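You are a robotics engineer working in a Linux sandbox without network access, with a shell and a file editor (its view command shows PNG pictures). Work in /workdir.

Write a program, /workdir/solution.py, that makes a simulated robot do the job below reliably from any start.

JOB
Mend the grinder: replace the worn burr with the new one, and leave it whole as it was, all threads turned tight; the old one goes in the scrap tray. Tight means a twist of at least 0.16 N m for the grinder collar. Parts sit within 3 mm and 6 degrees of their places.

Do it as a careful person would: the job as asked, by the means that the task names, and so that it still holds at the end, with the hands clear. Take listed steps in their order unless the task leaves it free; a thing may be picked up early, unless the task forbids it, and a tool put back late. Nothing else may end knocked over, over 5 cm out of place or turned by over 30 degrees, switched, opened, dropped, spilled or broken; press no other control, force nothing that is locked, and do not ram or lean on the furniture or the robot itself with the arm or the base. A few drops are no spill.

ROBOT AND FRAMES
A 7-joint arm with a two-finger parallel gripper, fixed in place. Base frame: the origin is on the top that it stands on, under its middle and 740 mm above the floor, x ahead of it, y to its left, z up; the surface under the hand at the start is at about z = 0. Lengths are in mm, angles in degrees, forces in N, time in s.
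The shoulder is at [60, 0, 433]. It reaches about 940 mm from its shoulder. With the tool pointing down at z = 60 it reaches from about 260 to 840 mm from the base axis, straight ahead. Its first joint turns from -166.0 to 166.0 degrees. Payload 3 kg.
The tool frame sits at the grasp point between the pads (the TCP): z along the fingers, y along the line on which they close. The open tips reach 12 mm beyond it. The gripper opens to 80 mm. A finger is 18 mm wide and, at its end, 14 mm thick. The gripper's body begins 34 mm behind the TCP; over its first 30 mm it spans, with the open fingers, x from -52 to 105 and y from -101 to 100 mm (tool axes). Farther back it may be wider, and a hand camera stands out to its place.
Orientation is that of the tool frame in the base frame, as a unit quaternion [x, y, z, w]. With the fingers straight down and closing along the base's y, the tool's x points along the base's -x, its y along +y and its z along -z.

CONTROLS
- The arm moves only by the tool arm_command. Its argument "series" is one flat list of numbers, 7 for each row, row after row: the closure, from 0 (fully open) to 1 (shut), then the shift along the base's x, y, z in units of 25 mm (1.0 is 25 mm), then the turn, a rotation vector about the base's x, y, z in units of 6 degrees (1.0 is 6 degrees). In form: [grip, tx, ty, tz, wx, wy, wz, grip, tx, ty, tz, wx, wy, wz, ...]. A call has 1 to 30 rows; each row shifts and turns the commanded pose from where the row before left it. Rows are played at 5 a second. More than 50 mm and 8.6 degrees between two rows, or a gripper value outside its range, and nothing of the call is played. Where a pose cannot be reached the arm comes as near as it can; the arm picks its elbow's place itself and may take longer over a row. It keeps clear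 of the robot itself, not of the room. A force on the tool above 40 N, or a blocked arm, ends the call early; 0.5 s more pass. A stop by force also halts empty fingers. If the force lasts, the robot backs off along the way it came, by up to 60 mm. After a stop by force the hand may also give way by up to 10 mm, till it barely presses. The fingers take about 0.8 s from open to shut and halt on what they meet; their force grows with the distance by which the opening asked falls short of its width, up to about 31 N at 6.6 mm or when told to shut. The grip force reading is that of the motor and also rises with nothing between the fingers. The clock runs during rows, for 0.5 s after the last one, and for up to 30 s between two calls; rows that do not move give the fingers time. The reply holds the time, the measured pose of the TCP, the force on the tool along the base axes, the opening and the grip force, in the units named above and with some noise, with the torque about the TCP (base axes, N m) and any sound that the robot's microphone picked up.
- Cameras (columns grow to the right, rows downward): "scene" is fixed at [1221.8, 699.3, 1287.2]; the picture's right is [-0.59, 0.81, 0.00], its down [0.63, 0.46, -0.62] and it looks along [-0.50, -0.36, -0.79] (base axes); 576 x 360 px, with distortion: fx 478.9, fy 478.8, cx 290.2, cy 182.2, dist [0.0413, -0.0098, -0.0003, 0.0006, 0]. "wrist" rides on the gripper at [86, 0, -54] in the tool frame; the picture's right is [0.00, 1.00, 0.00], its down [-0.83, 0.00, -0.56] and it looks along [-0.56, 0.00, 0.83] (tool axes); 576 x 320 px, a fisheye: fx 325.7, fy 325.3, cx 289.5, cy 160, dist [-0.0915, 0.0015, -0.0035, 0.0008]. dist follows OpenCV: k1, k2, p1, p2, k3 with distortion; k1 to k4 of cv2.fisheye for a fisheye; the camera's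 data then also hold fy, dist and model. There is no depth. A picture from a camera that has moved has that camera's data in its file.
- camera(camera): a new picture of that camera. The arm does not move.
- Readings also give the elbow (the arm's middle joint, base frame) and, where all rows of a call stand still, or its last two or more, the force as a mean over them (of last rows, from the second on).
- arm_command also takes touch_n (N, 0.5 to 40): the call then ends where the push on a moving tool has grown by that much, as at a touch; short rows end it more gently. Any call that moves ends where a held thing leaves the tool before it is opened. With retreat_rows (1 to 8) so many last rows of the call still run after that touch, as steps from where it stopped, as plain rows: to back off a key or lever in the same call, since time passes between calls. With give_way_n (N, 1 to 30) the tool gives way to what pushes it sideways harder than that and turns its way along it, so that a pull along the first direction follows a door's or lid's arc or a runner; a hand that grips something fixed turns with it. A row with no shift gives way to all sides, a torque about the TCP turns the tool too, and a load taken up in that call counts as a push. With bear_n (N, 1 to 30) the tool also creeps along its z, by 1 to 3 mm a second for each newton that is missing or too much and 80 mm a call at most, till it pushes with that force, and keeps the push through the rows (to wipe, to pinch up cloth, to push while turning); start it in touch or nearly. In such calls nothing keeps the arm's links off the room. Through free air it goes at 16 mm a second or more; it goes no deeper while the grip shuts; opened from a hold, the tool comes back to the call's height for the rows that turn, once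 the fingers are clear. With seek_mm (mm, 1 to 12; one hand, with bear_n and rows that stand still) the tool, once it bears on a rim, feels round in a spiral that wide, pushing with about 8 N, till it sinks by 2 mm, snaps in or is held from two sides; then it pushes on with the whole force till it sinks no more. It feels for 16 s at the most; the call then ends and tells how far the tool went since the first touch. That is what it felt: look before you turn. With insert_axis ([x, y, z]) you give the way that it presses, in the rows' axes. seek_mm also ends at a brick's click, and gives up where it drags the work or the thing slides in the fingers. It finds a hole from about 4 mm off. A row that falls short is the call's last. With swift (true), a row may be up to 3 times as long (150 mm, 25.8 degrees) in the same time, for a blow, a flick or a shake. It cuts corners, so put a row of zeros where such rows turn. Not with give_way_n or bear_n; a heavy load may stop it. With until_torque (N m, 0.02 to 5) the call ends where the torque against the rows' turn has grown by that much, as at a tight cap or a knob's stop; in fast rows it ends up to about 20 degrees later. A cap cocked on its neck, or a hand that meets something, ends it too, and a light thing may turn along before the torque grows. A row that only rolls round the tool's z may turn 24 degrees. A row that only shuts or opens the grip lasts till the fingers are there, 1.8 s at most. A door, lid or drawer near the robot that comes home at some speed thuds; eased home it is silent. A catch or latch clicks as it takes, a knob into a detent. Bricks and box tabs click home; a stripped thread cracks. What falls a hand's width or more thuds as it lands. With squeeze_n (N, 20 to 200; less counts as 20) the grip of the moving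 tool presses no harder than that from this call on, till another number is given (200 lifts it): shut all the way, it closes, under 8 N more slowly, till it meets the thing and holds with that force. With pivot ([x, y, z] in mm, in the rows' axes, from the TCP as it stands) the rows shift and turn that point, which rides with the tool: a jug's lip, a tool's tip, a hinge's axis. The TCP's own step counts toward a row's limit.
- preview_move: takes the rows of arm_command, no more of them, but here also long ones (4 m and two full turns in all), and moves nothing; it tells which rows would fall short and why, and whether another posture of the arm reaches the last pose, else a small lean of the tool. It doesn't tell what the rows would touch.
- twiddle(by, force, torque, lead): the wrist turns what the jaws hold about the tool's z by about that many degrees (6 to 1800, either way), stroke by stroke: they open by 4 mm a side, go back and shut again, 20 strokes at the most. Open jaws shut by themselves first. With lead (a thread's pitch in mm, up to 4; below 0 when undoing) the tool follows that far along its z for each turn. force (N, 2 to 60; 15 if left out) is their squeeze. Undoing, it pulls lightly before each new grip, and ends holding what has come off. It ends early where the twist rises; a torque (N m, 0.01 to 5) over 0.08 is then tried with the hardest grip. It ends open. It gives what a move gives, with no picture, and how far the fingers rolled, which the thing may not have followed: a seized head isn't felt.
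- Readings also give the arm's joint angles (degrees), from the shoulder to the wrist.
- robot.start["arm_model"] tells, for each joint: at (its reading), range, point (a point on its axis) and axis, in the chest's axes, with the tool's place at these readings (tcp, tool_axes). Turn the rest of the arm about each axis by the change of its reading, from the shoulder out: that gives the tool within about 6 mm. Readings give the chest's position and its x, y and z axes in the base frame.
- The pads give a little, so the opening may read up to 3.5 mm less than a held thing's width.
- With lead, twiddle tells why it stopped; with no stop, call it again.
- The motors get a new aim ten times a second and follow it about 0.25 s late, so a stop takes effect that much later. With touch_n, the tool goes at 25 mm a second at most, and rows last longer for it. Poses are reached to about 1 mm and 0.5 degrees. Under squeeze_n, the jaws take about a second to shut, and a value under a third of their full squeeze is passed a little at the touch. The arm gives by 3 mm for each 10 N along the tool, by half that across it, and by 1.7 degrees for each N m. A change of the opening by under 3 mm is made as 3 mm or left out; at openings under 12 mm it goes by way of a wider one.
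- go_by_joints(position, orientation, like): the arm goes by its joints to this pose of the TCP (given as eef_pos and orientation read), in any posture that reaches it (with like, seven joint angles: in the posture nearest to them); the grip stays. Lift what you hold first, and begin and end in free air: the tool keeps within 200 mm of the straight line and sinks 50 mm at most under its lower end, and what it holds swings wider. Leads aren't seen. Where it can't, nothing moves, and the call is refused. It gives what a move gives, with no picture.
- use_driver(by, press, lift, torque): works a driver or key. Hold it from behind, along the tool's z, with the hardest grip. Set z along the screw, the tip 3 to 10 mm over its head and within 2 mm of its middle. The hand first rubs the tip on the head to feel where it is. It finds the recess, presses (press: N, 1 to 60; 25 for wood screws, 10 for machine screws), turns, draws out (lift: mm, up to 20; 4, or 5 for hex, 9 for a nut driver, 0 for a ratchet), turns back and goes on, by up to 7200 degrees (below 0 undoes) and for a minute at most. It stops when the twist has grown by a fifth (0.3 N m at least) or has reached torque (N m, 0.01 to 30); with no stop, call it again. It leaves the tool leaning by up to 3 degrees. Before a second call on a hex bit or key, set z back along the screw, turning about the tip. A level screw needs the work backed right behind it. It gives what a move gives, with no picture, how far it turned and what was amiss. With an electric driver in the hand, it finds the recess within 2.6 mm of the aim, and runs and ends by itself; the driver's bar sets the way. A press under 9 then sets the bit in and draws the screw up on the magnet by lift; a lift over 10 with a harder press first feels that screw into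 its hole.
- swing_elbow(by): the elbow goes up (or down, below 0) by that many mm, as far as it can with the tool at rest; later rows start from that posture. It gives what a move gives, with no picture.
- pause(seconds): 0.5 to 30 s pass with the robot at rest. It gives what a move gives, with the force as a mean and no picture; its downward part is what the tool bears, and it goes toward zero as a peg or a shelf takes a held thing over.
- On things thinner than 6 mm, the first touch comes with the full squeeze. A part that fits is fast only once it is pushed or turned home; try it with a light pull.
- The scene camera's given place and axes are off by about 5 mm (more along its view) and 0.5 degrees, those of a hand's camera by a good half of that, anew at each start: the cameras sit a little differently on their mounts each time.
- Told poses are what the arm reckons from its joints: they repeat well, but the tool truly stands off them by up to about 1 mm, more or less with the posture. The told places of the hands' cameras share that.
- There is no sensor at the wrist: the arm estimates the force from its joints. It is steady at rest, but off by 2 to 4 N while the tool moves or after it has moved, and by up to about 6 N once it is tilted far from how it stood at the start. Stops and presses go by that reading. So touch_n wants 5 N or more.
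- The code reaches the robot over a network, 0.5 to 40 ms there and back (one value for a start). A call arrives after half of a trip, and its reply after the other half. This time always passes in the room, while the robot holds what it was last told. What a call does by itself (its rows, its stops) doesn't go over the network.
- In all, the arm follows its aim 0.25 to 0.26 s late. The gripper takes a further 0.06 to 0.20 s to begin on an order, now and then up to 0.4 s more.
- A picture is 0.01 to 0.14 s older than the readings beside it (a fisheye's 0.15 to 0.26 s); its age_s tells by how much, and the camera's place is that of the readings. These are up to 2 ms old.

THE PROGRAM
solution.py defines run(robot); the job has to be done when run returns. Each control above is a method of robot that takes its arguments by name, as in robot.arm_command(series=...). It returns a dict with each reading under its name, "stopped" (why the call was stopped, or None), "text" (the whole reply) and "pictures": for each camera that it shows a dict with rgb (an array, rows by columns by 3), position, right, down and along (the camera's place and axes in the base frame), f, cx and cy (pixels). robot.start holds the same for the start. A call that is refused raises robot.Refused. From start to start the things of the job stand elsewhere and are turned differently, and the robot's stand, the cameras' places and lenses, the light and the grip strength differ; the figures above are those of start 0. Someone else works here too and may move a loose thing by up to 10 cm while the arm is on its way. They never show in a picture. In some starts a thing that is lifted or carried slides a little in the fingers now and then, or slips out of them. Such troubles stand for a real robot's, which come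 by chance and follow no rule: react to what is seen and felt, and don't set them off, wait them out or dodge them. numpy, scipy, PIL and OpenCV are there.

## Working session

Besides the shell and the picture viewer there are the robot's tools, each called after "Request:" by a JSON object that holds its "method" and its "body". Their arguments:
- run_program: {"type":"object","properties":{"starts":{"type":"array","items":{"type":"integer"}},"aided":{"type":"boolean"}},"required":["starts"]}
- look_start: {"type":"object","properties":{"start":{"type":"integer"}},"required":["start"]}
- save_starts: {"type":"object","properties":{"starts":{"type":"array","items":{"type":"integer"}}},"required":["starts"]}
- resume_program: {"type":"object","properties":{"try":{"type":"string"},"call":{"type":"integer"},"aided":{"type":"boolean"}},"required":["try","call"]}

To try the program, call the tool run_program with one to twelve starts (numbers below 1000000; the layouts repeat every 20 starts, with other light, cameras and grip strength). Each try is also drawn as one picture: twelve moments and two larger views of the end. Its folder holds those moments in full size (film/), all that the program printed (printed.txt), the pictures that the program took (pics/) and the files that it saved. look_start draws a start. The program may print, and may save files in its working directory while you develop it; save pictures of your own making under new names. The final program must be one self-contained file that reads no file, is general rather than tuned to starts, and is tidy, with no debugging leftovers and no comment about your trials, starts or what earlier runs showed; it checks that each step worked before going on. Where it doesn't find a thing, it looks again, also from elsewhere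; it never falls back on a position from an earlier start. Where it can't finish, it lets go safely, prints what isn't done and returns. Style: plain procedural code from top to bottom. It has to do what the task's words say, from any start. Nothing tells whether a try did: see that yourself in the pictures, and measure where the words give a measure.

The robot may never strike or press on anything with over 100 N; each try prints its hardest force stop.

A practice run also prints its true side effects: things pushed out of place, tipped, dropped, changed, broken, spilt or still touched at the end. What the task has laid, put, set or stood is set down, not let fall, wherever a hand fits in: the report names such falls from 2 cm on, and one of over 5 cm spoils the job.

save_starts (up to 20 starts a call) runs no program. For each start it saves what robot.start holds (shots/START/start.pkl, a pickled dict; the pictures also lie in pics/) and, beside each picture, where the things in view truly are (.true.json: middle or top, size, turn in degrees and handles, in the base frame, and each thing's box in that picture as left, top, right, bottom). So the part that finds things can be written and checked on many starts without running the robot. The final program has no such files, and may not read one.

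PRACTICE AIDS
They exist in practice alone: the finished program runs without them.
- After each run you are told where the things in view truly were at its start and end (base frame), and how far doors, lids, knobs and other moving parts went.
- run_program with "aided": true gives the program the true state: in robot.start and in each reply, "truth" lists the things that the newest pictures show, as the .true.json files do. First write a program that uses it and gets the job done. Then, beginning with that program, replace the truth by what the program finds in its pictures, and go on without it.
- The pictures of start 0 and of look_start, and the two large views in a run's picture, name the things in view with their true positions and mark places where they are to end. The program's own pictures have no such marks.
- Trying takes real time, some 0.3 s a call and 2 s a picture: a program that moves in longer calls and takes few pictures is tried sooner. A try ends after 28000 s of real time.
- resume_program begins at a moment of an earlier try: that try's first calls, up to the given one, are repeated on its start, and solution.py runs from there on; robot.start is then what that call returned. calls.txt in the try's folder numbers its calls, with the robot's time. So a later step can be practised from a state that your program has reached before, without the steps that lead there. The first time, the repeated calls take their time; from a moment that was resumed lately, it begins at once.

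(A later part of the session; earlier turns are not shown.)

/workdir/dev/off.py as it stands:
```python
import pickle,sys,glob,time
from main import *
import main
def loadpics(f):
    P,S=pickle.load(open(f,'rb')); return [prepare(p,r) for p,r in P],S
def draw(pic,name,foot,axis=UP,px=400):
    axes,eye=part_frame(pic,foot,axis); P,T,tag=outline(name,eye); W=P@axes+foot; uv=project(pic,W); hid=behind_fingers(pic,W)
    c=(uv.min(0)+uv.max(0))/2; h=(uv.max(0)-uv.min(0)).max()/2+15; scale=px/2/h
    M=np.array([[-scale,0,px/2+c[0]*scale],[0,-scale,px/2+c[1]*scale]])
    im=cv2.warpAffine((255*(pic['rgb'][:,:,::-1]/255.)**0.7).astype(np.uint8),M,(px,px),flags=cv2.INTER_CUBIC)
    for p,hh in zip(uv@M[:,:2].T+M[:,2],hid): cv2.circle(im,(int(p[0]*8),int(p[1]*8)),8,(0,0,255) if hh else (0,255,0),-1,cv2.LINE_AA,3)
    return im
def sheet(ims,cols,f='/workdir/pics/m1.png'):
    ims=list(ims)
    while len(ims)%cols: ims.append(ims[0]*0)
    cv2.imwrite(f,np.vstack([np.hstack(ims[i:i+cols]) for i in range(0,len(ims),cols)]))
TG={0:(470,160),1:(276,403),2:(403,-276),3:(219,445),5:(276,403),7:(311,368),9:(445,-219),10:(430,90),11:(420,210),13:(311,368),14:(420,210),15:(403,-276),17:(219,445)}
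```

```bash
cd /workdir && sed -n 255,305p dev/main.py; ls runs; ls shots | head -30; ls runs/016*/ runs/016*/* | head -80
```

```text
    middle = size(name)[1] / 2

    def moved(x):
        turned = Rotation.from_rotvec((x * spread)[3:] @ leans).apply(axis)
        return foot + (x * spread)[:3] + middle * (axis - turned), turned

    def misses(x):
        place, turned = moved(x)
        return ((project(pic, local @ part_frame(pic, place, turned)[0] + place) - uv) * normal).sum(1)

    x = np.zeros(5)
    for reach in reaches:
        axes, eye = part_frame(pic, *moved(x))
        local, tangents, _ = outline(name, eye)
        uv, normal, weight, in_view = find_edges(pic, local @ axes + moved(x)[0], tangents @ axes, reach)
        miss = misses(x)
        slopes = np.array([(misses(x + 1e-3 * e) - miss) / 1e-3 if s else 0 * miss for e, s in zip(np.eye(5), spread)])
        for _ in range(3):
            trust = slopes * weight / (1 + (3 * miss / reach) ** 2) / 4
            step = np.linalg.solve(trust @ slopes.T + np.eye(5), trust @ miss + x)
            x, miss = x - step, miss - step @ slopes
    match = (weight * np.exp(-0.5 * miss ** 2)).sum() / max(in_view.sum(), 0.4 * len(in_view))
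    return dict(foot=moved(x)[0], axis=moved(x)[1], match=match)


def best_fit(fits):
    return max(fits, key=lambda fit: fit['match'])


def has_colour(pic, name, fit):
    part = PARTS[name]
    face = circle(*part['face'], 32) @ part_frame(pic, fit['foot'], fit['axis'])[0] + fit['foot']
    red, yellow, bright = np.median(np.nan_to_num(sample(pic['tint'], project(pic, face))), 0)
    return part['warmth'][0] < red + yellow < part['warmth'][1] and part['brightness'][0] < bright < part['brightness'][1]


def circle_scores(pic, name, foot, half, step):
    """How well the circles of an upright part agree with the picture at each place of a square round foot."""
    axes, eye = part_frame(pic, foot, UP)
    local, _, corners = outline(name, eye)
    rim = int(50 / step)
    total = 0
    for i in PARTS[name]['edges']:
        grid = plane_grid(foot, half + rim * step, foot[2] + PARTS[name]['profile'][i][1], step)
        view = cv2.GaussianBlur(sample(pic['light'], project(pic, grid)), (0, 0), 1.0)
        dy, dx = np.gradient(np.log(view + 0.01), axis=(0, 1))
        slope = np.nan_to_num(((dx + 1j * dy) ** 2).mean(2))
        slope /= np.abs(slope) + 0.004 * step ** 2
        x, y, _ = (local[corners == i] @ axes).T
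        kernel = np.zeros((2 * rim + 1, 2 * rim + 1), complex)
        np.add.at(kernel, (np.round(y / step).astype(int) + rim, np.round(x / step).astype(int) + rim), np.exp(2j * np.arctan2(y, x)))
002_start1
003_start12
004_start18
005_start8
006_start8
007_start8
008_start8
009_start8
010_start8
011_start8
012_start8
013_start8
014_start8
015_start15
016_start28
016_start38
016_start48
016_start8
017_start0
017_start1
017_start2
017_start3
018_start0
019_start1
019_start10
019_start11
019_start13
019_start14
019_start15
019_start17
019_start2
019_start3
019_start5
019_start7
019_start9
0
1
10
11
12
13
14
15
16
17
18
19
2
3
4
5
6
7
8
9
runs/016_start28/c0.pkl
runs/016_start28/c0.png
runs/016_start28/c1.pkl
runs/016_start28/c1.png
runs/016_start28/c2.pkl
runs/016_start28/c2.png
runs/016_start28/c3.pkl
runs/016_start28/c3.png
runs/016_start28/calls.txt
runs/016_start28/collar_g_held.pkl
runs/016_start28/collar_g_held.png
runs/016_start28/collar_g_left.pkl
runs/016_start28/collar_g_left.png
runs/016_start28/collar_g_look.pkl
runs/016_start28/collar_g_look.png
runs/016_start28/collar_g_tight.pkl
runs/016_start28/collar_g_tight.png
runs/016_start28/collar_t_held.pkl
runs/016_start28/collar_t_held.png
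runs/016_start28/collar_t_left.pkl
runs/016_start28/collar_t_left.png
runs/016_start28/collar_t_look.pkl
runs/016_start28/collar_t_look.png
runs/016_start28/film.png
runs/016_start28/hopper_g_held.pkl
runs/016_start28/hopper_g_held.png
runs/016_start28/hopper_g_left.pkl
runs/016_start28/hopper_g_left.png
runs/016_start28/hopper_g_look.pkl
runs/016_start28/hopper_g_look.png
runs/016_start28/hopper_t_held.pkl
runs/016_start28/hopper_t_held.png
runs/016_start28/hopper_t_left.pkl
runs/016_start28/hopper_t_left.png
runs/016_start28/hopper_t_look.pkl
runs/016_start28/hopper_t_look.png
runs/016_start28/lid_g_held.pkl
runs/016_start28/lid_g_held.png
runs/016_start28/lid_g_left.pkl
runs/016_start28/lid_g_left.png
runs/016_start28/lid_g_look.pkl
runs/016_start28/lid_g_look.png
runs/016_start28/lid_t_held.pkl
runs/016_start28/lid_t_held.png
runs/016_start28/lid_t_left.pkl
runs/016_start28/lid_t_left.png
runs/016_start28/lid_t_look.pkl
runs/016_start28/lid_t_look.png
runs/016_start28/new_g_held.pkl
runs/016_start28/new_g_held.png
runs/016_start28/new_g_left.pkl
runs/016_start28/new_g_left.png
runs/016_start28/new_t_look.pkl
runs/016_start28/new_t_look.png
runs/016_start28/printed.txt
runs/016_start28/ring_g_held.pkl
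runs/016_start28/ring_g_held.png
runs/016_start28/ring_g_left.pkl
runs/016_start28/ring_g_left.png
runs/016_start28/ring_g_look.pkl
runs/016_start28/ring_g_look.png
runs/016_start28/ring_t_held.pkl
runs/016_start28/ring_t_held.png
runs/016_start28/ring_t_left.pkl
runs/016_start28/ring_t_left.png
runs/016_start28/ring_t_look.pkl
runs/016_start28/ring_t_look.png
runs/016_start28/s0.pkl
runs/016_start28/s0.png
runs/016_start28/s1.pkl
runs/016_start28/s1.png
runs/016_start28/s2.pkl
runs/016_start28/s2.png
runs/016_start28/s3.pkl
runs/016_start28/s3.png
runs/016_start28/seat_g_look.pkl
runs/016_start28/seat_g_look.png
runs/016_start28/solution.py
runs/016_start28/worn_g_look.pkl
runs/016_start28/worn_g_look.png
```

View /workdir/start0/pics/000_scene.png

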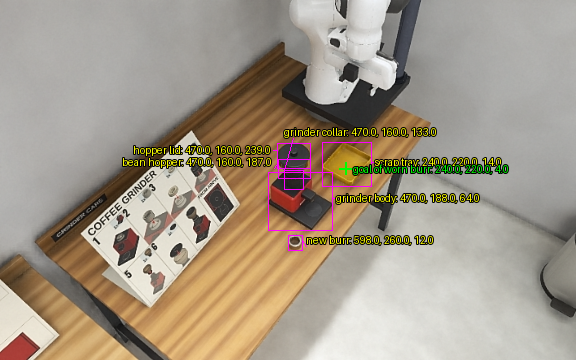

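```bash
cd /workdir && sed -n 305,345p dev/main.py; cat runs/016_start8/printed.txt | cut -c1-220 | head -70; cat dev/t9.py
```

```text
        np.add.at(kernel, (np.round(y / step).astype(int) + rim, np.round(x / step).astype(int) + rim), np.exp(2j * np.arctan2(y, x)))
        total = total + sum(cv2.filter2D(np.float32(side(slope)), -1, np.float32(side(kernel))) for side in (np.real, np.imag))
    return total[rim:-rim, rim:-rim] / (corners >= 0).sum()


def find_upright(pic, name, foot, half):
    """The part standing at the height of foot and within half of it, or None."""
    step = 0.5 if half <= 30 else 1.0 if half <= 200 else 2.0
    scores = circle_scores(pic, name, foot, half, step)
    peaks = (scores == ndimage.maximum_filter(scores, 7)) & (scores > 0.3)
    places = plane_grid(foot, half, foot[2], step)[peaks][np.argsort(-scores[peaks])]
    coloured = [place for place in places[:60] if has_colour(pic, name, dict(foot=place, axis=UP))]
    fits = [fit_part(pic, name, place) for place in coloured[:4]]
    return best_fit(fits) if fits and best_fit(fits)['match'] > 0.55 else None


def find_leaning(pic, name, foot, axis):
    """The part near the given pose, free to have risen and leant, or None."""
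    fit = fit_part(pic, name, foot, axis, (4, 4, 5), (8, 5, 3, 2, 2))
    if fit['match'] < 0.7:
        shifts = [np.zeros(3), 5 * UP, -5 * UP, *circle(5, 0, 4)]
        axes = [axis, *unit(axis + circle(0.2, 0, 4))]
        top = foot + size(name)[1] * axis
        fit = best_fit([fit] + [fit_part(pic, name, top + shift - size(name)[1] * other, other, (6, 6, 10), (12, 8, 5, 3, 2, 2))
                                for shift in shifts for other in axes])
    return fit if fit['match'] > 0.5 else None


def calibrate(pics, foot):
    """Finds the error of the hand camera's mount from views of the lid, and returns the lid's place."""
    def misses(x):
        found = [((project(pic, rim + [*x[6:], foot[2]], x[:6]) - uv) * normal).sum(1) * weight for pic, rim, uv, normal, weight in views]
        return np.concatenate([*found, x[:3] / 2, x[3:6] / 0.2])

    for _ in range(2):
        views = []
        for pic in pics:
            fit = best_fit([fit_part(pic, 'lid', foot + shift, UP, (6, 4, 0), (12, 8, 5, 3, 2)) for shift in (0, *circle(4, 0, 3))])
            if fit['match'] > 0.5:
                axes, eye = part_frame(pic, fit['foot'], UP)
                local, tangents, corners = outline('lid', eye)
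lid_g t 36.7 p [479.9, 89.7, 248.5] yaw 10.1 tilt 0.23 F [0.5, -3.4, -1.1] T [0.42, -0.01, -0.02] op 20.9 ff 35.7
lid_t (0, 0) ends [1.7, 0.5, -0.1] [0.2, -2.7, 0.7]
      * lid_t_left hopper lid [740.0, 180.0, 15.0] 0.0 0 [0.0, 29.0]
hopper_g t 62.5 p [471.3, 133.4, 223.8] yaw 10.0 tilt 0.11 F [1.4, -2.3, 0.4] T [0.3, 0.1, 0.12] op 1.5 ff 35.9
hopper_t (0, 0) ends [6.9, 7.6, 31.7] [-0.2, -2.9, -0.2]
      * hopper_t_left bean hopper [458.0, 450.0, 44.0] 28.0 0 [0.0, 88.0]
      * hopper_t_left hopper lid [740.0, 180.0, 15.0] 0.0 0 [0.0, 29.0]
collar_g t 85.6 p [479.6, 89.7, 147.3] yaw 10.0 tilt 0.32 F [1.0, -2.7, 0.9] T [0.39, 0.1, -0.05] op 56.7 ff 35.9
      ['hardest press of base, trunk or arm so far: 46 N', 'stops so far: 3']
tw t 124.5 p [480.2, 89.3, 150.6] yaw -109.6 tilt 0.46 F [-1.5, -2.5, 1.1] T [0.4, -0.23, -0.09] op 71.8 ff 0.0
      ['hardest press of base, trunk or arm so far: 46 N', 'stops so far: 3', 'fingers rolled: -600.0', 'strokes: 4']
tw t 209.3 p [479.2, 89.2, 153.8] yaw 80.8 tilt 0.70 F [1.8, -3.3, 0.7] T [0.48, 0.17, -0.05] op 71.4 ff 0.0
      ['hardest press of base, trunk or arm so far: 46 N', 'stops so far: 3', 'fingers rolled: -598.0', 'strokes: 8', 'stopped: it turns too hard, or the strokes slip, at about 1.26 N m']
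collar_t (0, 0) ends [0.5, 0.8, 2.8] [-0.1, -3.2, 2.9]
      * collar_t_left grinder collar [641.0, 341.0, 24.0] 84.0 0 [0.0, 47.0]
ring_g t 237.2 p [479.2, 89.4, 139.1] yaw 10.4 tilt 0.23 F [0.2, -2.5, 0.9] T [0.25, -0.09, -0.18] op 44.2 ff 35.6
      ['hardest press of base, trunk or arm so far: 46 N', 'stops so far: 3']
ring_t (0, 0) ends [0.0, 0.0, 0.1] [1.7, -3.4, -1.3]
      * ring_t_left pressure ring [498.0, 269.0, 8.0] 11.0 0 [0.0, 16.0]
worn_g t 260.0 p [479.1, 90.3, 133.2] yaw 10.0 tilt 0.16 F [-0.7, 1.0, 1.4] T [0.52, 0.13, -0.07] op 41.0 ff 35.9
      ['hardest press of base, trunk or arm so far: 46 N', 'stops so far: 3']
worn_t (0, 0) ends [-0.3, -0.1, -0.1] [-0.2, -4.2, -0.3]
      * worn_t_left worn burr [707.0, 30.0, 16.0] -9.0 0 [4.0, 28.0]
new_t t 287.0 p [346.1, 76.1, 28.4] yaw 10.2 tilt 0.36 F [0.3, -4.2, -0.1] T [0.55, -0.08, 0.04] op 40.9 ff 35.9
      ['hardest press of base, trunk or arm so far: 46 N', 'stops so far: 3']
new_g (0, 0) ends [-1.1, -0.3, 12.8] [1.4, -2.9, -0.9]
from off import *
ims=[]
for s in TG:
    pics,S=loadpics(glob.glob(f'../runs/01[89]_start{s}/survey.pkl')[0]); state['mount']=np.zeros(6); G=np.array([*TG[s],224.])
    if len(pics)<10: continue
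    t=time.time(); g=calibrate(pics[2:6],G+[4,-3,0]); m0=state['mount'].copy(); g=calibrate(pics[2:10],g)
    print(s,m0.round(1),state['mount'].round(2),(g-G).round(2),'%.1f'%(time.time()-t))
    for p in pics[6:10]:
        f=fit_part(p,'lid',g,slack=(5,5,5)); print('      ',(f['foot']-g).round(2),(f['axis'][:2]*57.3).round(1),f['match'].round(2),(fit_part(p,'lid',g)['foot']-g).round(2))
```

```bash
cd /workdir && cat dev/e7.py dev/e8.py dev/e9.py; for r in 011 012 013; do echo == $r; cut -c1-200 runs/${r}_start8/printed.txt | grep -v hardest | head -40; done
```

```text
def run(robot):
    begin(robot, 0)
    G = np.array([480., 90, 0])
    B = np.array([347., 76, 0])
    move(robot, G + 200*Z); move(robot, B + 200*Z); look(robot, 'a', B + 24*Z, 130)
    move(robot, B + 60*Z); move(robot, B + 28.5*Z, step=5, touch_n=6); brief('at burr')
    grip(robot, 0); brief('grip'); snap(robot, 'b', show=['new'])
    move(robot, B + 190*Z, step=25); move(robot, G + 190*Z, step=25); move(robot, G + 165*Z, step=25); snap(robot, 'c', show=['new'])
    move(robot, G + 125*Z, step=2, touch_n=6); brief('in'); snap(robot, 'd', show=['new'])
    grip(robot, 70); move(robot, G + 200*Z, step=20); snap(robot, 'e', show=['new'])
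    B = np.array([500., 260, 0])
    move(robot, B + 200*Z); move(robot, B + 50*Z); move(robot, B + 15*Z, step=5, touch_n=6); brief('at ring')
    grip(robot, 0); brief('grip')
    move(robot, B + 190*Z, step=25); move(robot, G + 190*Z, step=25); move(robot, G + 155*Z, step=25); snap(robot, 'f', show=['ring'])
    move(robot, G + 130*Z, step=2, touch_n=6); brief('in'); snap(robot, 'g', show=['ring'])
    grip(robot, 80); move(robot, G + 200*Z, step=20); snap(robot, 'h', show=['ring'])
    B = np.array([610., 170, 0])
    move(robot, B + 200*Z); move(robot, B + 70*Z); move(robot, B + 32*Z, step=5, touch_n=6); brief('at collar')
    grip(robot, 0); brief('grip')
    move(robot, B + 200*Z, step=25); move(robot, G + 200*Z, step=25); move(robot, G + 180*Z, step=25); snap(robot, 'i', show=['collar'])
    move(robot, G + 135*Z, step=2, touch_n=6); brief('in'); snap(robot, 'j', show=['collar'])
    for i in range(3):
        note(robot.twiddle(by=1400, force=30, lead=2, torque=0.3)); brief('tw'); snap(robot, f'k{i}', show=['collar'])
        if 'twist' in S['r']['text']: break
def run(robot):
    begin(robot, 0.1)
    G = np.array([480., 90, 0])
    move(robot, G + 141*Z, 90, opening=75); brief('at')
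    move(robot, yaw=80, hold=3); brief('free')
    move(robot, yaw=70, hold=3); brief('free')
    grip(robot, 0); brief('grip')
    for i in range(30):
        r = move(robot, yaw=S['aim'][3]-4, rstep=2, hold=3)
        c = [t for t in r['truth'] if 'collar' in t['name']]
        r = robot.camera(camera='wrist') if i % 3 == 2 else r
        c = [t['yaw'] for t in r['truth'] if 'collar' in t['name']]
        R = rot().as_matrix()
        print(i, 'aim %.0f yaw %.1f' % (S['aim'][3], np.degrees(np.arctan2(-R[1,0], -R[0,0]))), S['r']['ft_torque'], S['r']['contact_force'], c, [l for l in S['r']['text'].split('\n') if 'sound' in l or 'heard' in l or 'stop' in l or 'crack' in l])
def probe(robot, name, G, hi, lo, offs, seat):
    for dx, dy in offs:
        C = G + [dx, dy, 0]
        move(robot, C + hi*Z, 0, step=10, hold=1)
        r = move(robot, C + lo*Z, step=2, touch_n=6)
        p1 = pos()
        if p1[2] > seat + 1.5:
            t0 = r['time']
            r = note(robot.arm_command(series=[1,0,0,0,0,0,0]*3, bear_n=8, seek_mm=5)); sync()
            print(name, (dx, dy), 'touch', (p1-G).round(1).tolist(), 'seek', (pos()-G).round(1).tolist(), r['contact_force'], 'dt %.1f' % (r['time']-t0), r['stopped'], r['text'].split('\n')[-1][:200])
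        else:
            print(name, (dx, dy), 'in at once', (p1-G).round(1).tolist())
        move(robot, pos()*[1,1,0] + hi*Z, step=5)
def run(robot):
    begin(robot, 0)
    G = np.array([480., 90, 0])
    offs = [(2,0),(3,0),(0,-3),(-2,2)]
    B = np.array([347., 76, 0])
    move(robot, G + 200*Z, 0); move(robot, B + 200*Z)
    move(robot, B + 60*Z); move(robot, B + 28.5*Z, step=5, touch_n=6)
    grip(robot, 0)
    move(robot, B + 190*Z, step=25); move(robot, G + 190*Z, step=25)
    probe(robot, 'burr', G, 154, 128, offs, 133.7); snap(robot, 'c', show=['new'])
    move(robot, G + 154*Z);move(robot, G + 125*Z, step=2, touch_n=6); snap(robot, 'd', show=['new'])
    if pos()[2] > 135: return
    grip(robot, 70); move(robot, G + 200*Z, step=20)
    B = np.array([500., 260, 0])
    move(robot, B + 200*Z); move(robot, B + 50*Z); move(robot, B + 15*Z, step=5, touch_n=6)
    grip(robot, 0)
    move(robot, B + 190*Z, step=25); move(robot, G + 190*Z, step=25)
    probe(robot, 'ring', G, 150, 133, offs, 138.6)
    move(robot, G + 150*Z);move(robot, G + 130*Z, step=2, touch_n=6); snap(robot, 'g', show=['ring'])
    if pos()[2] > 140: return
    grip(robot, 80); move(robot, G + 200*Z, step=20)
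    B = np.array([610., 170, 0])
    move(robot, B + 200*Z); move(robot, B + 70*Z); move(robot, B + 32*Z, step=5, touch_n=6)
    grip(robot, 0)
    move(robot, B + 200*Z, step=25); move(robot, G + 200*Z, step=25)
    probe(robot, 'collar', G, 177, 140, [(1,0),(0,1),(-1,-1)]+offs, 146.8); snap(robot, 'j', show=['collar','ring','body'])
== 011
at t 477.1 p [480.0, 88.9, 140.4] yaw 90.3 tilt 0.47 F [0.5, -1.8, -0.2] T [0.2, -0.01, 0.02] op 75.7 ff 0.1
free t 478.6 p [479.5, 89.0, 140.2] yaw 80.3 tilt 0.47 F [0.6, -2.2, 0.1] T [0.3, 0.03, -0.07] op 75.7 ff 0.2
free t 480.2 p [479.5, 89.1, 140.7] yaw 70.2 tilt 0.36 F [0.4, -1.1, -0.7] T [0.22, -0.02, -0.06] op 75.7 ff 0.2
grip t 481.8 p [480.1, 88.9, 140.7] yaw 70.0 tilt 0.36 F [3.8, -1.7, -1.2] T [0.22, 0.01, -0.02] op 58.0 ff 35.9
0 aim 66 yaw 66.3 [0.09, -0.02, 0.0] [0.4, -1.7, 0.5] [108.0] []
1 aim 62 yaw 62.3 [0.21, -0.02, -0.08] [-0.1, -1.3, -0.3] [104.0] []
2 aim 58 yaw 58.3 [0.31, 0.07, -0.03] [1.0, -1.1, 1.5] [100.0] []
3 aim 54 yaw 54.3 [0.39, 0.06, 0.01] [-0.3, -2.3, 0.3] [96.0] []
4 aim 50 yaw 50.3 [0.29, 0.04, -0.06] [1.5, -2.5, 0.6] [92.0] []
5 aim 46 yaw 46.5 [0.27, 0.1, 0.04] [1.5, -2.9, 0.3] [88.0] []
6 aim 42 yaw 42.5 [0.28, 0.13, 0.06] [1.8, -1.4, -0.6] [84.0] []
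7 aim 38 yaw 38.5 [0.32, 0.0, 0.06] [0.7, -2.8, 0.8] [80.0] []
8 aim 34 yaw 34.4 [0.1, 0.1, 0.18] [1.8, -1.9, 0.0] [76.0] []
9 aim 30 yaw 30.5 [0.18, 0.07, 0.23] [1.1, -1.9, 0.8] [72.0] []
10 aim 26 yaw 26.6 [0.29, -0.03, 0.22] [0.9, -2.7, 1.4] [68.0] []
11 aim 22 yaw 22.7 [0.2, -0.11, 0.17] [-0.4, -1.8, 0.3] [64.0] []
12 aim 18 yaw 20.1 [0.32, 0.09, 1.02] [2.1, -2.5, 0.1] [63.0] []
13 aim 14 yaw 16.4 [0.16, 0.0, 1.17] [3.8, -1.8, 1.2] [62.0] []
14 aim 10 yaw 11.9 [0.61, 0.05, 0.69] [4.0, -4.9, 1.4] [62.0] []
15 aim 6 yaw 7.1 [0.36, -0.02, 0.44] [5.2, -2.0, 0.3] [62.0] []
16 aim 2 yaw 4.4 [0.23, 0.05, 1.16] [1.5, -3.4, 0.6] [61.0] []
17 aim -2 yaw 1.0 [0.23, -0.02, 1.56] [0.7, -2.4, 0.3] [61.0] []
18 aim -6 yaw -3.6 [0.28, -0.03, 1.21] [-0.1, -4.1, 0.4] [61.0] []
19 aim -10 yaw -7.6 [0.17, 0.0, 1.07] [1.0, -3.7, 1.0] [61.0] []
20 aim -14 yaw -11.8 [0.35, -0.02, 1.07] [0.2, -3.5, -0.1] [61.0] []
21 aim -18 yaw -16.8 [0.32, -0.05, 0.59] [-4.5, -1.0, 2.6] [61.0] []
22 aim -22 yaw -19.6 [0.41, -0.1, 1.31] [-1.1, -4.7, 3.0] [61.0] []
23 aim -26 yaw -23.3 [0.55, 0.0, 1.51] [2.3, -4.7, 1.3] [61.0] []
24 aim -30 yaw -27.5 [0.41, 0.02, 1.3] [1.2, -4.3, 2.9] [61.0] []
25 aim -34 yaw -32.2 [0.55, -0.05, 0.7] [-0.5, -3.0, 3.8] [61.0] []
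26 aim -38 yaw -36.1 [0.19, 0.04, 0.84] [0.7, -2.4, 3.7] [61.0] []
27 aim -42 yaw -40.5 [0.3, 0.04, 0.86] [3.8, -7.9, 1.6] [61.0] []
28 aim -46 yaw -43.3 [0.39, 0.04, 1.41] [-0.5, -5.8, 2.5] [61.0] []
29 aim -50 yaw -47.5 [0.3, 0.01, 1.29] [-1.2, -4.8, 3.1] [61.0] []
== 012
burr (0, 0) above [ 0.2 -1. ] ends [6.000e-01 1.000e-01 1.338e+02] [-0.3, -3.4, -0.2]
burr (1, 0) above [ 0.9 -0.4] ends [  1.   -0.4 133.6] [1.6, -1.7, 0.8]
burr (2, 0) above [ 2.  -0.1] ends [  1.5  -0.4 145.9] [-1.0, -3.6, 1.5]
burr (3, 0) above [2.7 0.3] ends [  2.8   0.6 147.1] [0.7, -2.5, 2.4]
burr (4, 0) above [ 4.3 -0.3] ends [  4.6   0.7 147.1] [0.3, -4.5, -0.6]
burr (0, -1) above [ 0.  -1.8] ends [ -0.2  -1.6 145. ] [-0.1, -3.2, -2.1]
burr (0, -2) above [ 0.  -1.9] ends [  0.3  -1.7 133.8] [0.2, -2.2, -0.7]
burr (0, -3) above [-0.5 -3.7] ends [ 1.000e-01 -3.100e+00  1.467e+02] [0.8, -1.8, 0.3]
burr (0, -4) above [-0.8 -4.2] ends [ -0.6  -4.3 146.9] [0.1, -1.9, 1.8]
      * d new burr [480.0, 90.0, 117.0] -59.0 0 [105.0, 129.0]
ring (0, 0) above [ 0.  -0.7] ends [  0.2  -0.2 138.8] [-0.6, -2.7, 0.0]
ring (1, 0) above [0.8 0.4] ends [  0.9   0.4 138.6] [-0.3, -1.9, 2.9]
ring (2, 0) above [ 1.2 -0.4] ends [  1.8   0.  142. ] [0.4, -2.7, 1.7]
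ring (3, 0) above [ 3.1 -0.4] ends [ 3.400e+00 -1.000e-01  1.433e+02] [-0.7, -1.1, 0.9]
ring (4, 0) above [ 3.3 -0.3] ends [  3.9   0.2 143.6] [-0.9, -2.1, 0.4]
ring (0, -1) above [-0.3 -1.7] ends [-1.000e-01 -1.800e+00  1.386e+02] [-0.7, -3.8, 0.3]
ring (0, -2) above [-0.2 -1.6] ends [ -0.6  -1.9 138.4] [-0.5, -2.9, 0.9]
ring (0, -3) above [ 0.3 -2.3] ends [  0.2  -2.4 138.4] [-0.2, -2.6, 0.1]
ring (0, -4) above [ 0.4 -4.4] ends [  0.2  -3.1 141.7] [0.4, -0.4, 1.0]
      * g pressure ring [480.0, 89.0, 132.0] 0.0 0 [124.0, 140.0]
collar (0, 0) above [-0.2  0.2] ends [  0.5  -0.5 146.9] [1.4, -2.9, -0.8]
collar (1, 0) above [0.1 0.2] ends [  0.    0.3 150.1] [1.4, -1.8, -0.2]
collar (2, 0) above [2.5 0.5] ends [  2.6   0.3 151.5] [1.3, -2.0, 1.0]
collar (3, 0) above [2.7 0.6] ends [3.700e+00 1.000e-01 1.517e+02] [0.4, -2.6, 1.3]
collar (4, 0) above [ 2.8 -0.4] ends [ 3.100e+00 -1.000e-01  1.513e+02] [1.3, -3.2, 0.6]
collar (0, -1) above [ 0.5 -1.2] ends [  0.2  -0.9 149.2] [2.2, -1.6, 0.1]
collar (0, -2) above [-0.1 -2.3] ends [  0.4  -0.6 147.6] [0.4, 1.2, -1.1]
collar (0, -3) above [-0.1 -4.3] ends [  0.2  -5.1 151.4] [1.9, -2.4, 1.5]
collar (0, -4) above [ 0.  -3.6] ends [ -0.4  -3.6 151.4] [1.2, -2.9, 1.3]
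      * j grinder collar [480.0, 91.0, 142.0] 60.0 1 [119.0, 166.0]
tw t 548.8 p [478.7, 90.8, 148.5] yaw 50.1 tilt 0.36 F [2.0, -2.9, 0.0] T [0.31, 0.18, 0.0] op 0.0 ff 28.4
      ['heard: thud', 'fingers rolled: 130.0', 'strokes: 2', 'stopped: the grip shut on nothing']
      * k0 grinder collar [351.0, -24.0, 24.0] 39.0 180 [0.0, 47.0]
tw t 550.9 p [478.7, 90.8, 148.5] yaw 50.1 tilt 0.36 F [1.9, -2.8, -0.2] T [0.31, 0.17, 0.0] op 0.0 ff 27.8
      ['fingers rolled: 0.0', 'strokes: 0', 'stopped: the jaws are shut, and hold nothing']
      * k1 grinder collar [351.0, -24.0, 24.0] 39.0 180 [0.0, 47.0]
tw t 553.0 p [478.7, 90.8, 148.5] yaw 50.1 tilt 0.36 F [2.2, -2.7, -0.2] T [0.3, 0.2, -0.01] op 0.0 ff 27.8
      ['fingers rolled: 0.0', 'strokes: 0', 'stopped: the jaws are shut, and hold nothing']
      * k2 grinder collar [351.0, -24.0, 24.0] 39.0 180 [0.0, 47.0]
hopper t 562.3 p [623.2, 365.4, 81.6] yaw -0.2 tilt 0.36 F [-0.1, -3.1, 1.7] T [0.3, 0.09, -0.07] op 3.2 ff 36.1
== 013
burr (2, 0) touch [1.7, -0.3, 146.0] seek [1.5, -0.8, 133.2] [-1.4, -2.5, 0.9] dt 3.2 stopped in row 3: it sank and bears again, or is held from two sides; the commanded pose is now the measured one s
burr (3, 0) touch [2.2, 0.4, 146.5] seek [0.3, -0.3, 132.9] [0.0, -2.6, 0.4] dt 3.7 stopped in row 3: it sank and bears again, or is held from two sides; the commanded pose is now the measured one sto
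burr (0, -3) touch [0.0, -3.0, 146.1] seek [1.4, -1.1, 132.4] [0.1, -3.0, 2.7] dt 3.3 stopped in row 3: it sank and bears again, or is held from two sides; the commanded pose is now the measured one s
burr (-2, 2) touch [-1.5, 2.1, 146.4] seek [3.7, -0.5, 140.8] [1.7, -2.4, -0.2] dt 7.4 stopped in row 3: it sank and bears again, or is held from two sides; the commanded pose is now the measured one 
      * c new burr [481.0, 90.0, 139.0] -59.0 17 [119.0, 159.0]
      * d new burr [478.0, 91.0, 129.0] -59.0 13 [111.0, 148.0]
```

```bash
cd /workdir && cut -c1-260 runs/016_start38/printed.txt | head -30; grep -n -i -E "left|slip|thud" runs/016_start38/calls.txt | head; head -30 runs/016_start38/calls.txt | cut -c1-200; ls runs/016_start38 | grep -v -E "pkl|png"
```

```text
lid_g t 37.8 p [480.1, 90.1, 248.8] yaw 10.1 tilt 0.23 F [0.8, 1.7, 0.9] T [-0.25, -0.01, -0.05] op 20.9 ff 44.2
lid_t (0, 0) ends [0.5, 0.1, 16.6] [1.2, 0.1, 1.9]
      * lid_t_left hopper lid [743.0, 179.0, 15.0] 0.0 0 [0.0, 29.0]
hopper_g t 61.8 p [471.2, 133.3, 223.9] yaw 10.0 tilt 0.36 F [2.1, 1.5, 1.6] T [-0.17, 0.12, -0.06] op 1.4 ff 43.6
hopper_t (0, 0) ends [2.0, -0.5, 170.5] [0.1, 0.9, -0.6]
collar_g t 83.9 p [480.5, 90.3, 149.4] yaw 9.8 tilt 0.41 F [0.3, 0.1, -0.2] T [-0.11, -0.08, -0.11] op 56.9 ff 43.3
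      ['stops so far: 4, the hardest at 53 N']
tw t 122.7 p [480.3, 90.1, 152.8] yaw -109.7 tilt 0.23 F [1.2, 1.6, 0.6] T [-0.27, 0.07, 0.0] op 71.6 ff 0.0
      ['stops so far: 4, the hardest at 53 N', 'fingers rolled: -600.0', 'strokes: 4']
tw t 182.9 p [480.5, 90.3, 155.6] yaw 131.0 tilt 1.38 F [1.4, 1.6, 1.0] T [-0.08, -0.03, -0.01] op 71.6 ff 0.1
      ['stops so far: 4, the hardest at 53 N', 'fingers rolled: -600.0', 'strokes: 5']
collar_t (0, 0) ends [0.3, 0.9, -0.2] [1.5, 0.6, 1.5]
ring_g t 213.0 p [479.4, 89.9, 139.4] yaw 9.6 tilt 0.34 F [1.6, 1.1, 1.4] T [-0.16, 0.07, 0.05] op 43.9 ff 43.6
      ['stops so far: 4, the hardest at 53 N']
ring_t (0, 0) ends [-0.7, -0.2, 0.5] [0.5, 0.8, 1.6]
worn_g t 236.1 p [480.4, 89.8, 133.6] yaw 10.2 tilt 0.11 F [1.3, 1.8, 0.4] T [-0.15, 0.17, 0.06] op 40.7 ff 44.1
      ['stops so far: 4, the hardest at 53 N']
worn_t (0, 0) ends [1.2, 0.2, -0.3] [1.0, -0.1, 1.2]
new_t t 263.7 p [286.5, 136.3, 28.1] yaw 9.8 tilt 0.36 F [0.6, 0.8, 1.3] T [-0.19, -0.03, 0.01] op 41.0 ff 44.1
      ['stops so far: 4, the hardest at 53 N']
new_g (0, 0) ends [-1.1, -0.4, -0.4] [-0.6, 0.7, 1.0]
ring_t t 288.6 p [499.8, 270.1, 15.3] yaw 20.1 tilt 0.00 F [1.8, 1.1, 1.1] T [-0.25, 0.04, 0.02] op 43.9 ff 43.3
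      ['stops so far: 4, the hardest at 53 N']
ring_g (0, 0) ends [0.2, 0.4, 2.5] [1.9, 1.4, 0.1]
1 1.3 s arm_command
2 3.6 s arm_command
3 6.9 s arm_command
4 6.9 s camera
5 10.3 s arm_command
6 10.3 s camera
7 13.7 s arm_command
8 13.7 s camera
9 17.1 s arm_command
10 17.1 s camera
11 18.9 s arm_command
12 18.9 s camera
13 22.3 s arm_command
14 22.3 s camera
15 27.9 s arm_command
16 27.9 s camera
17 31.3 s arm_command
18 31.3 s camera
19 32.1 s arm_command
20 32.8 s arm_command
21 34.0 s arm_command
22 34.0 s camera
23 35.0 s arm_command
24 36.7 s arm_command
25 37.8 s arm_command
26 39.4 s arm_command
27 40.3 s arm_command
28 43.3 s arm_command
29 46.7 s arm_command
30 46.7 s camera
calls.txt
film
pics
printed.txt
solution.py
```

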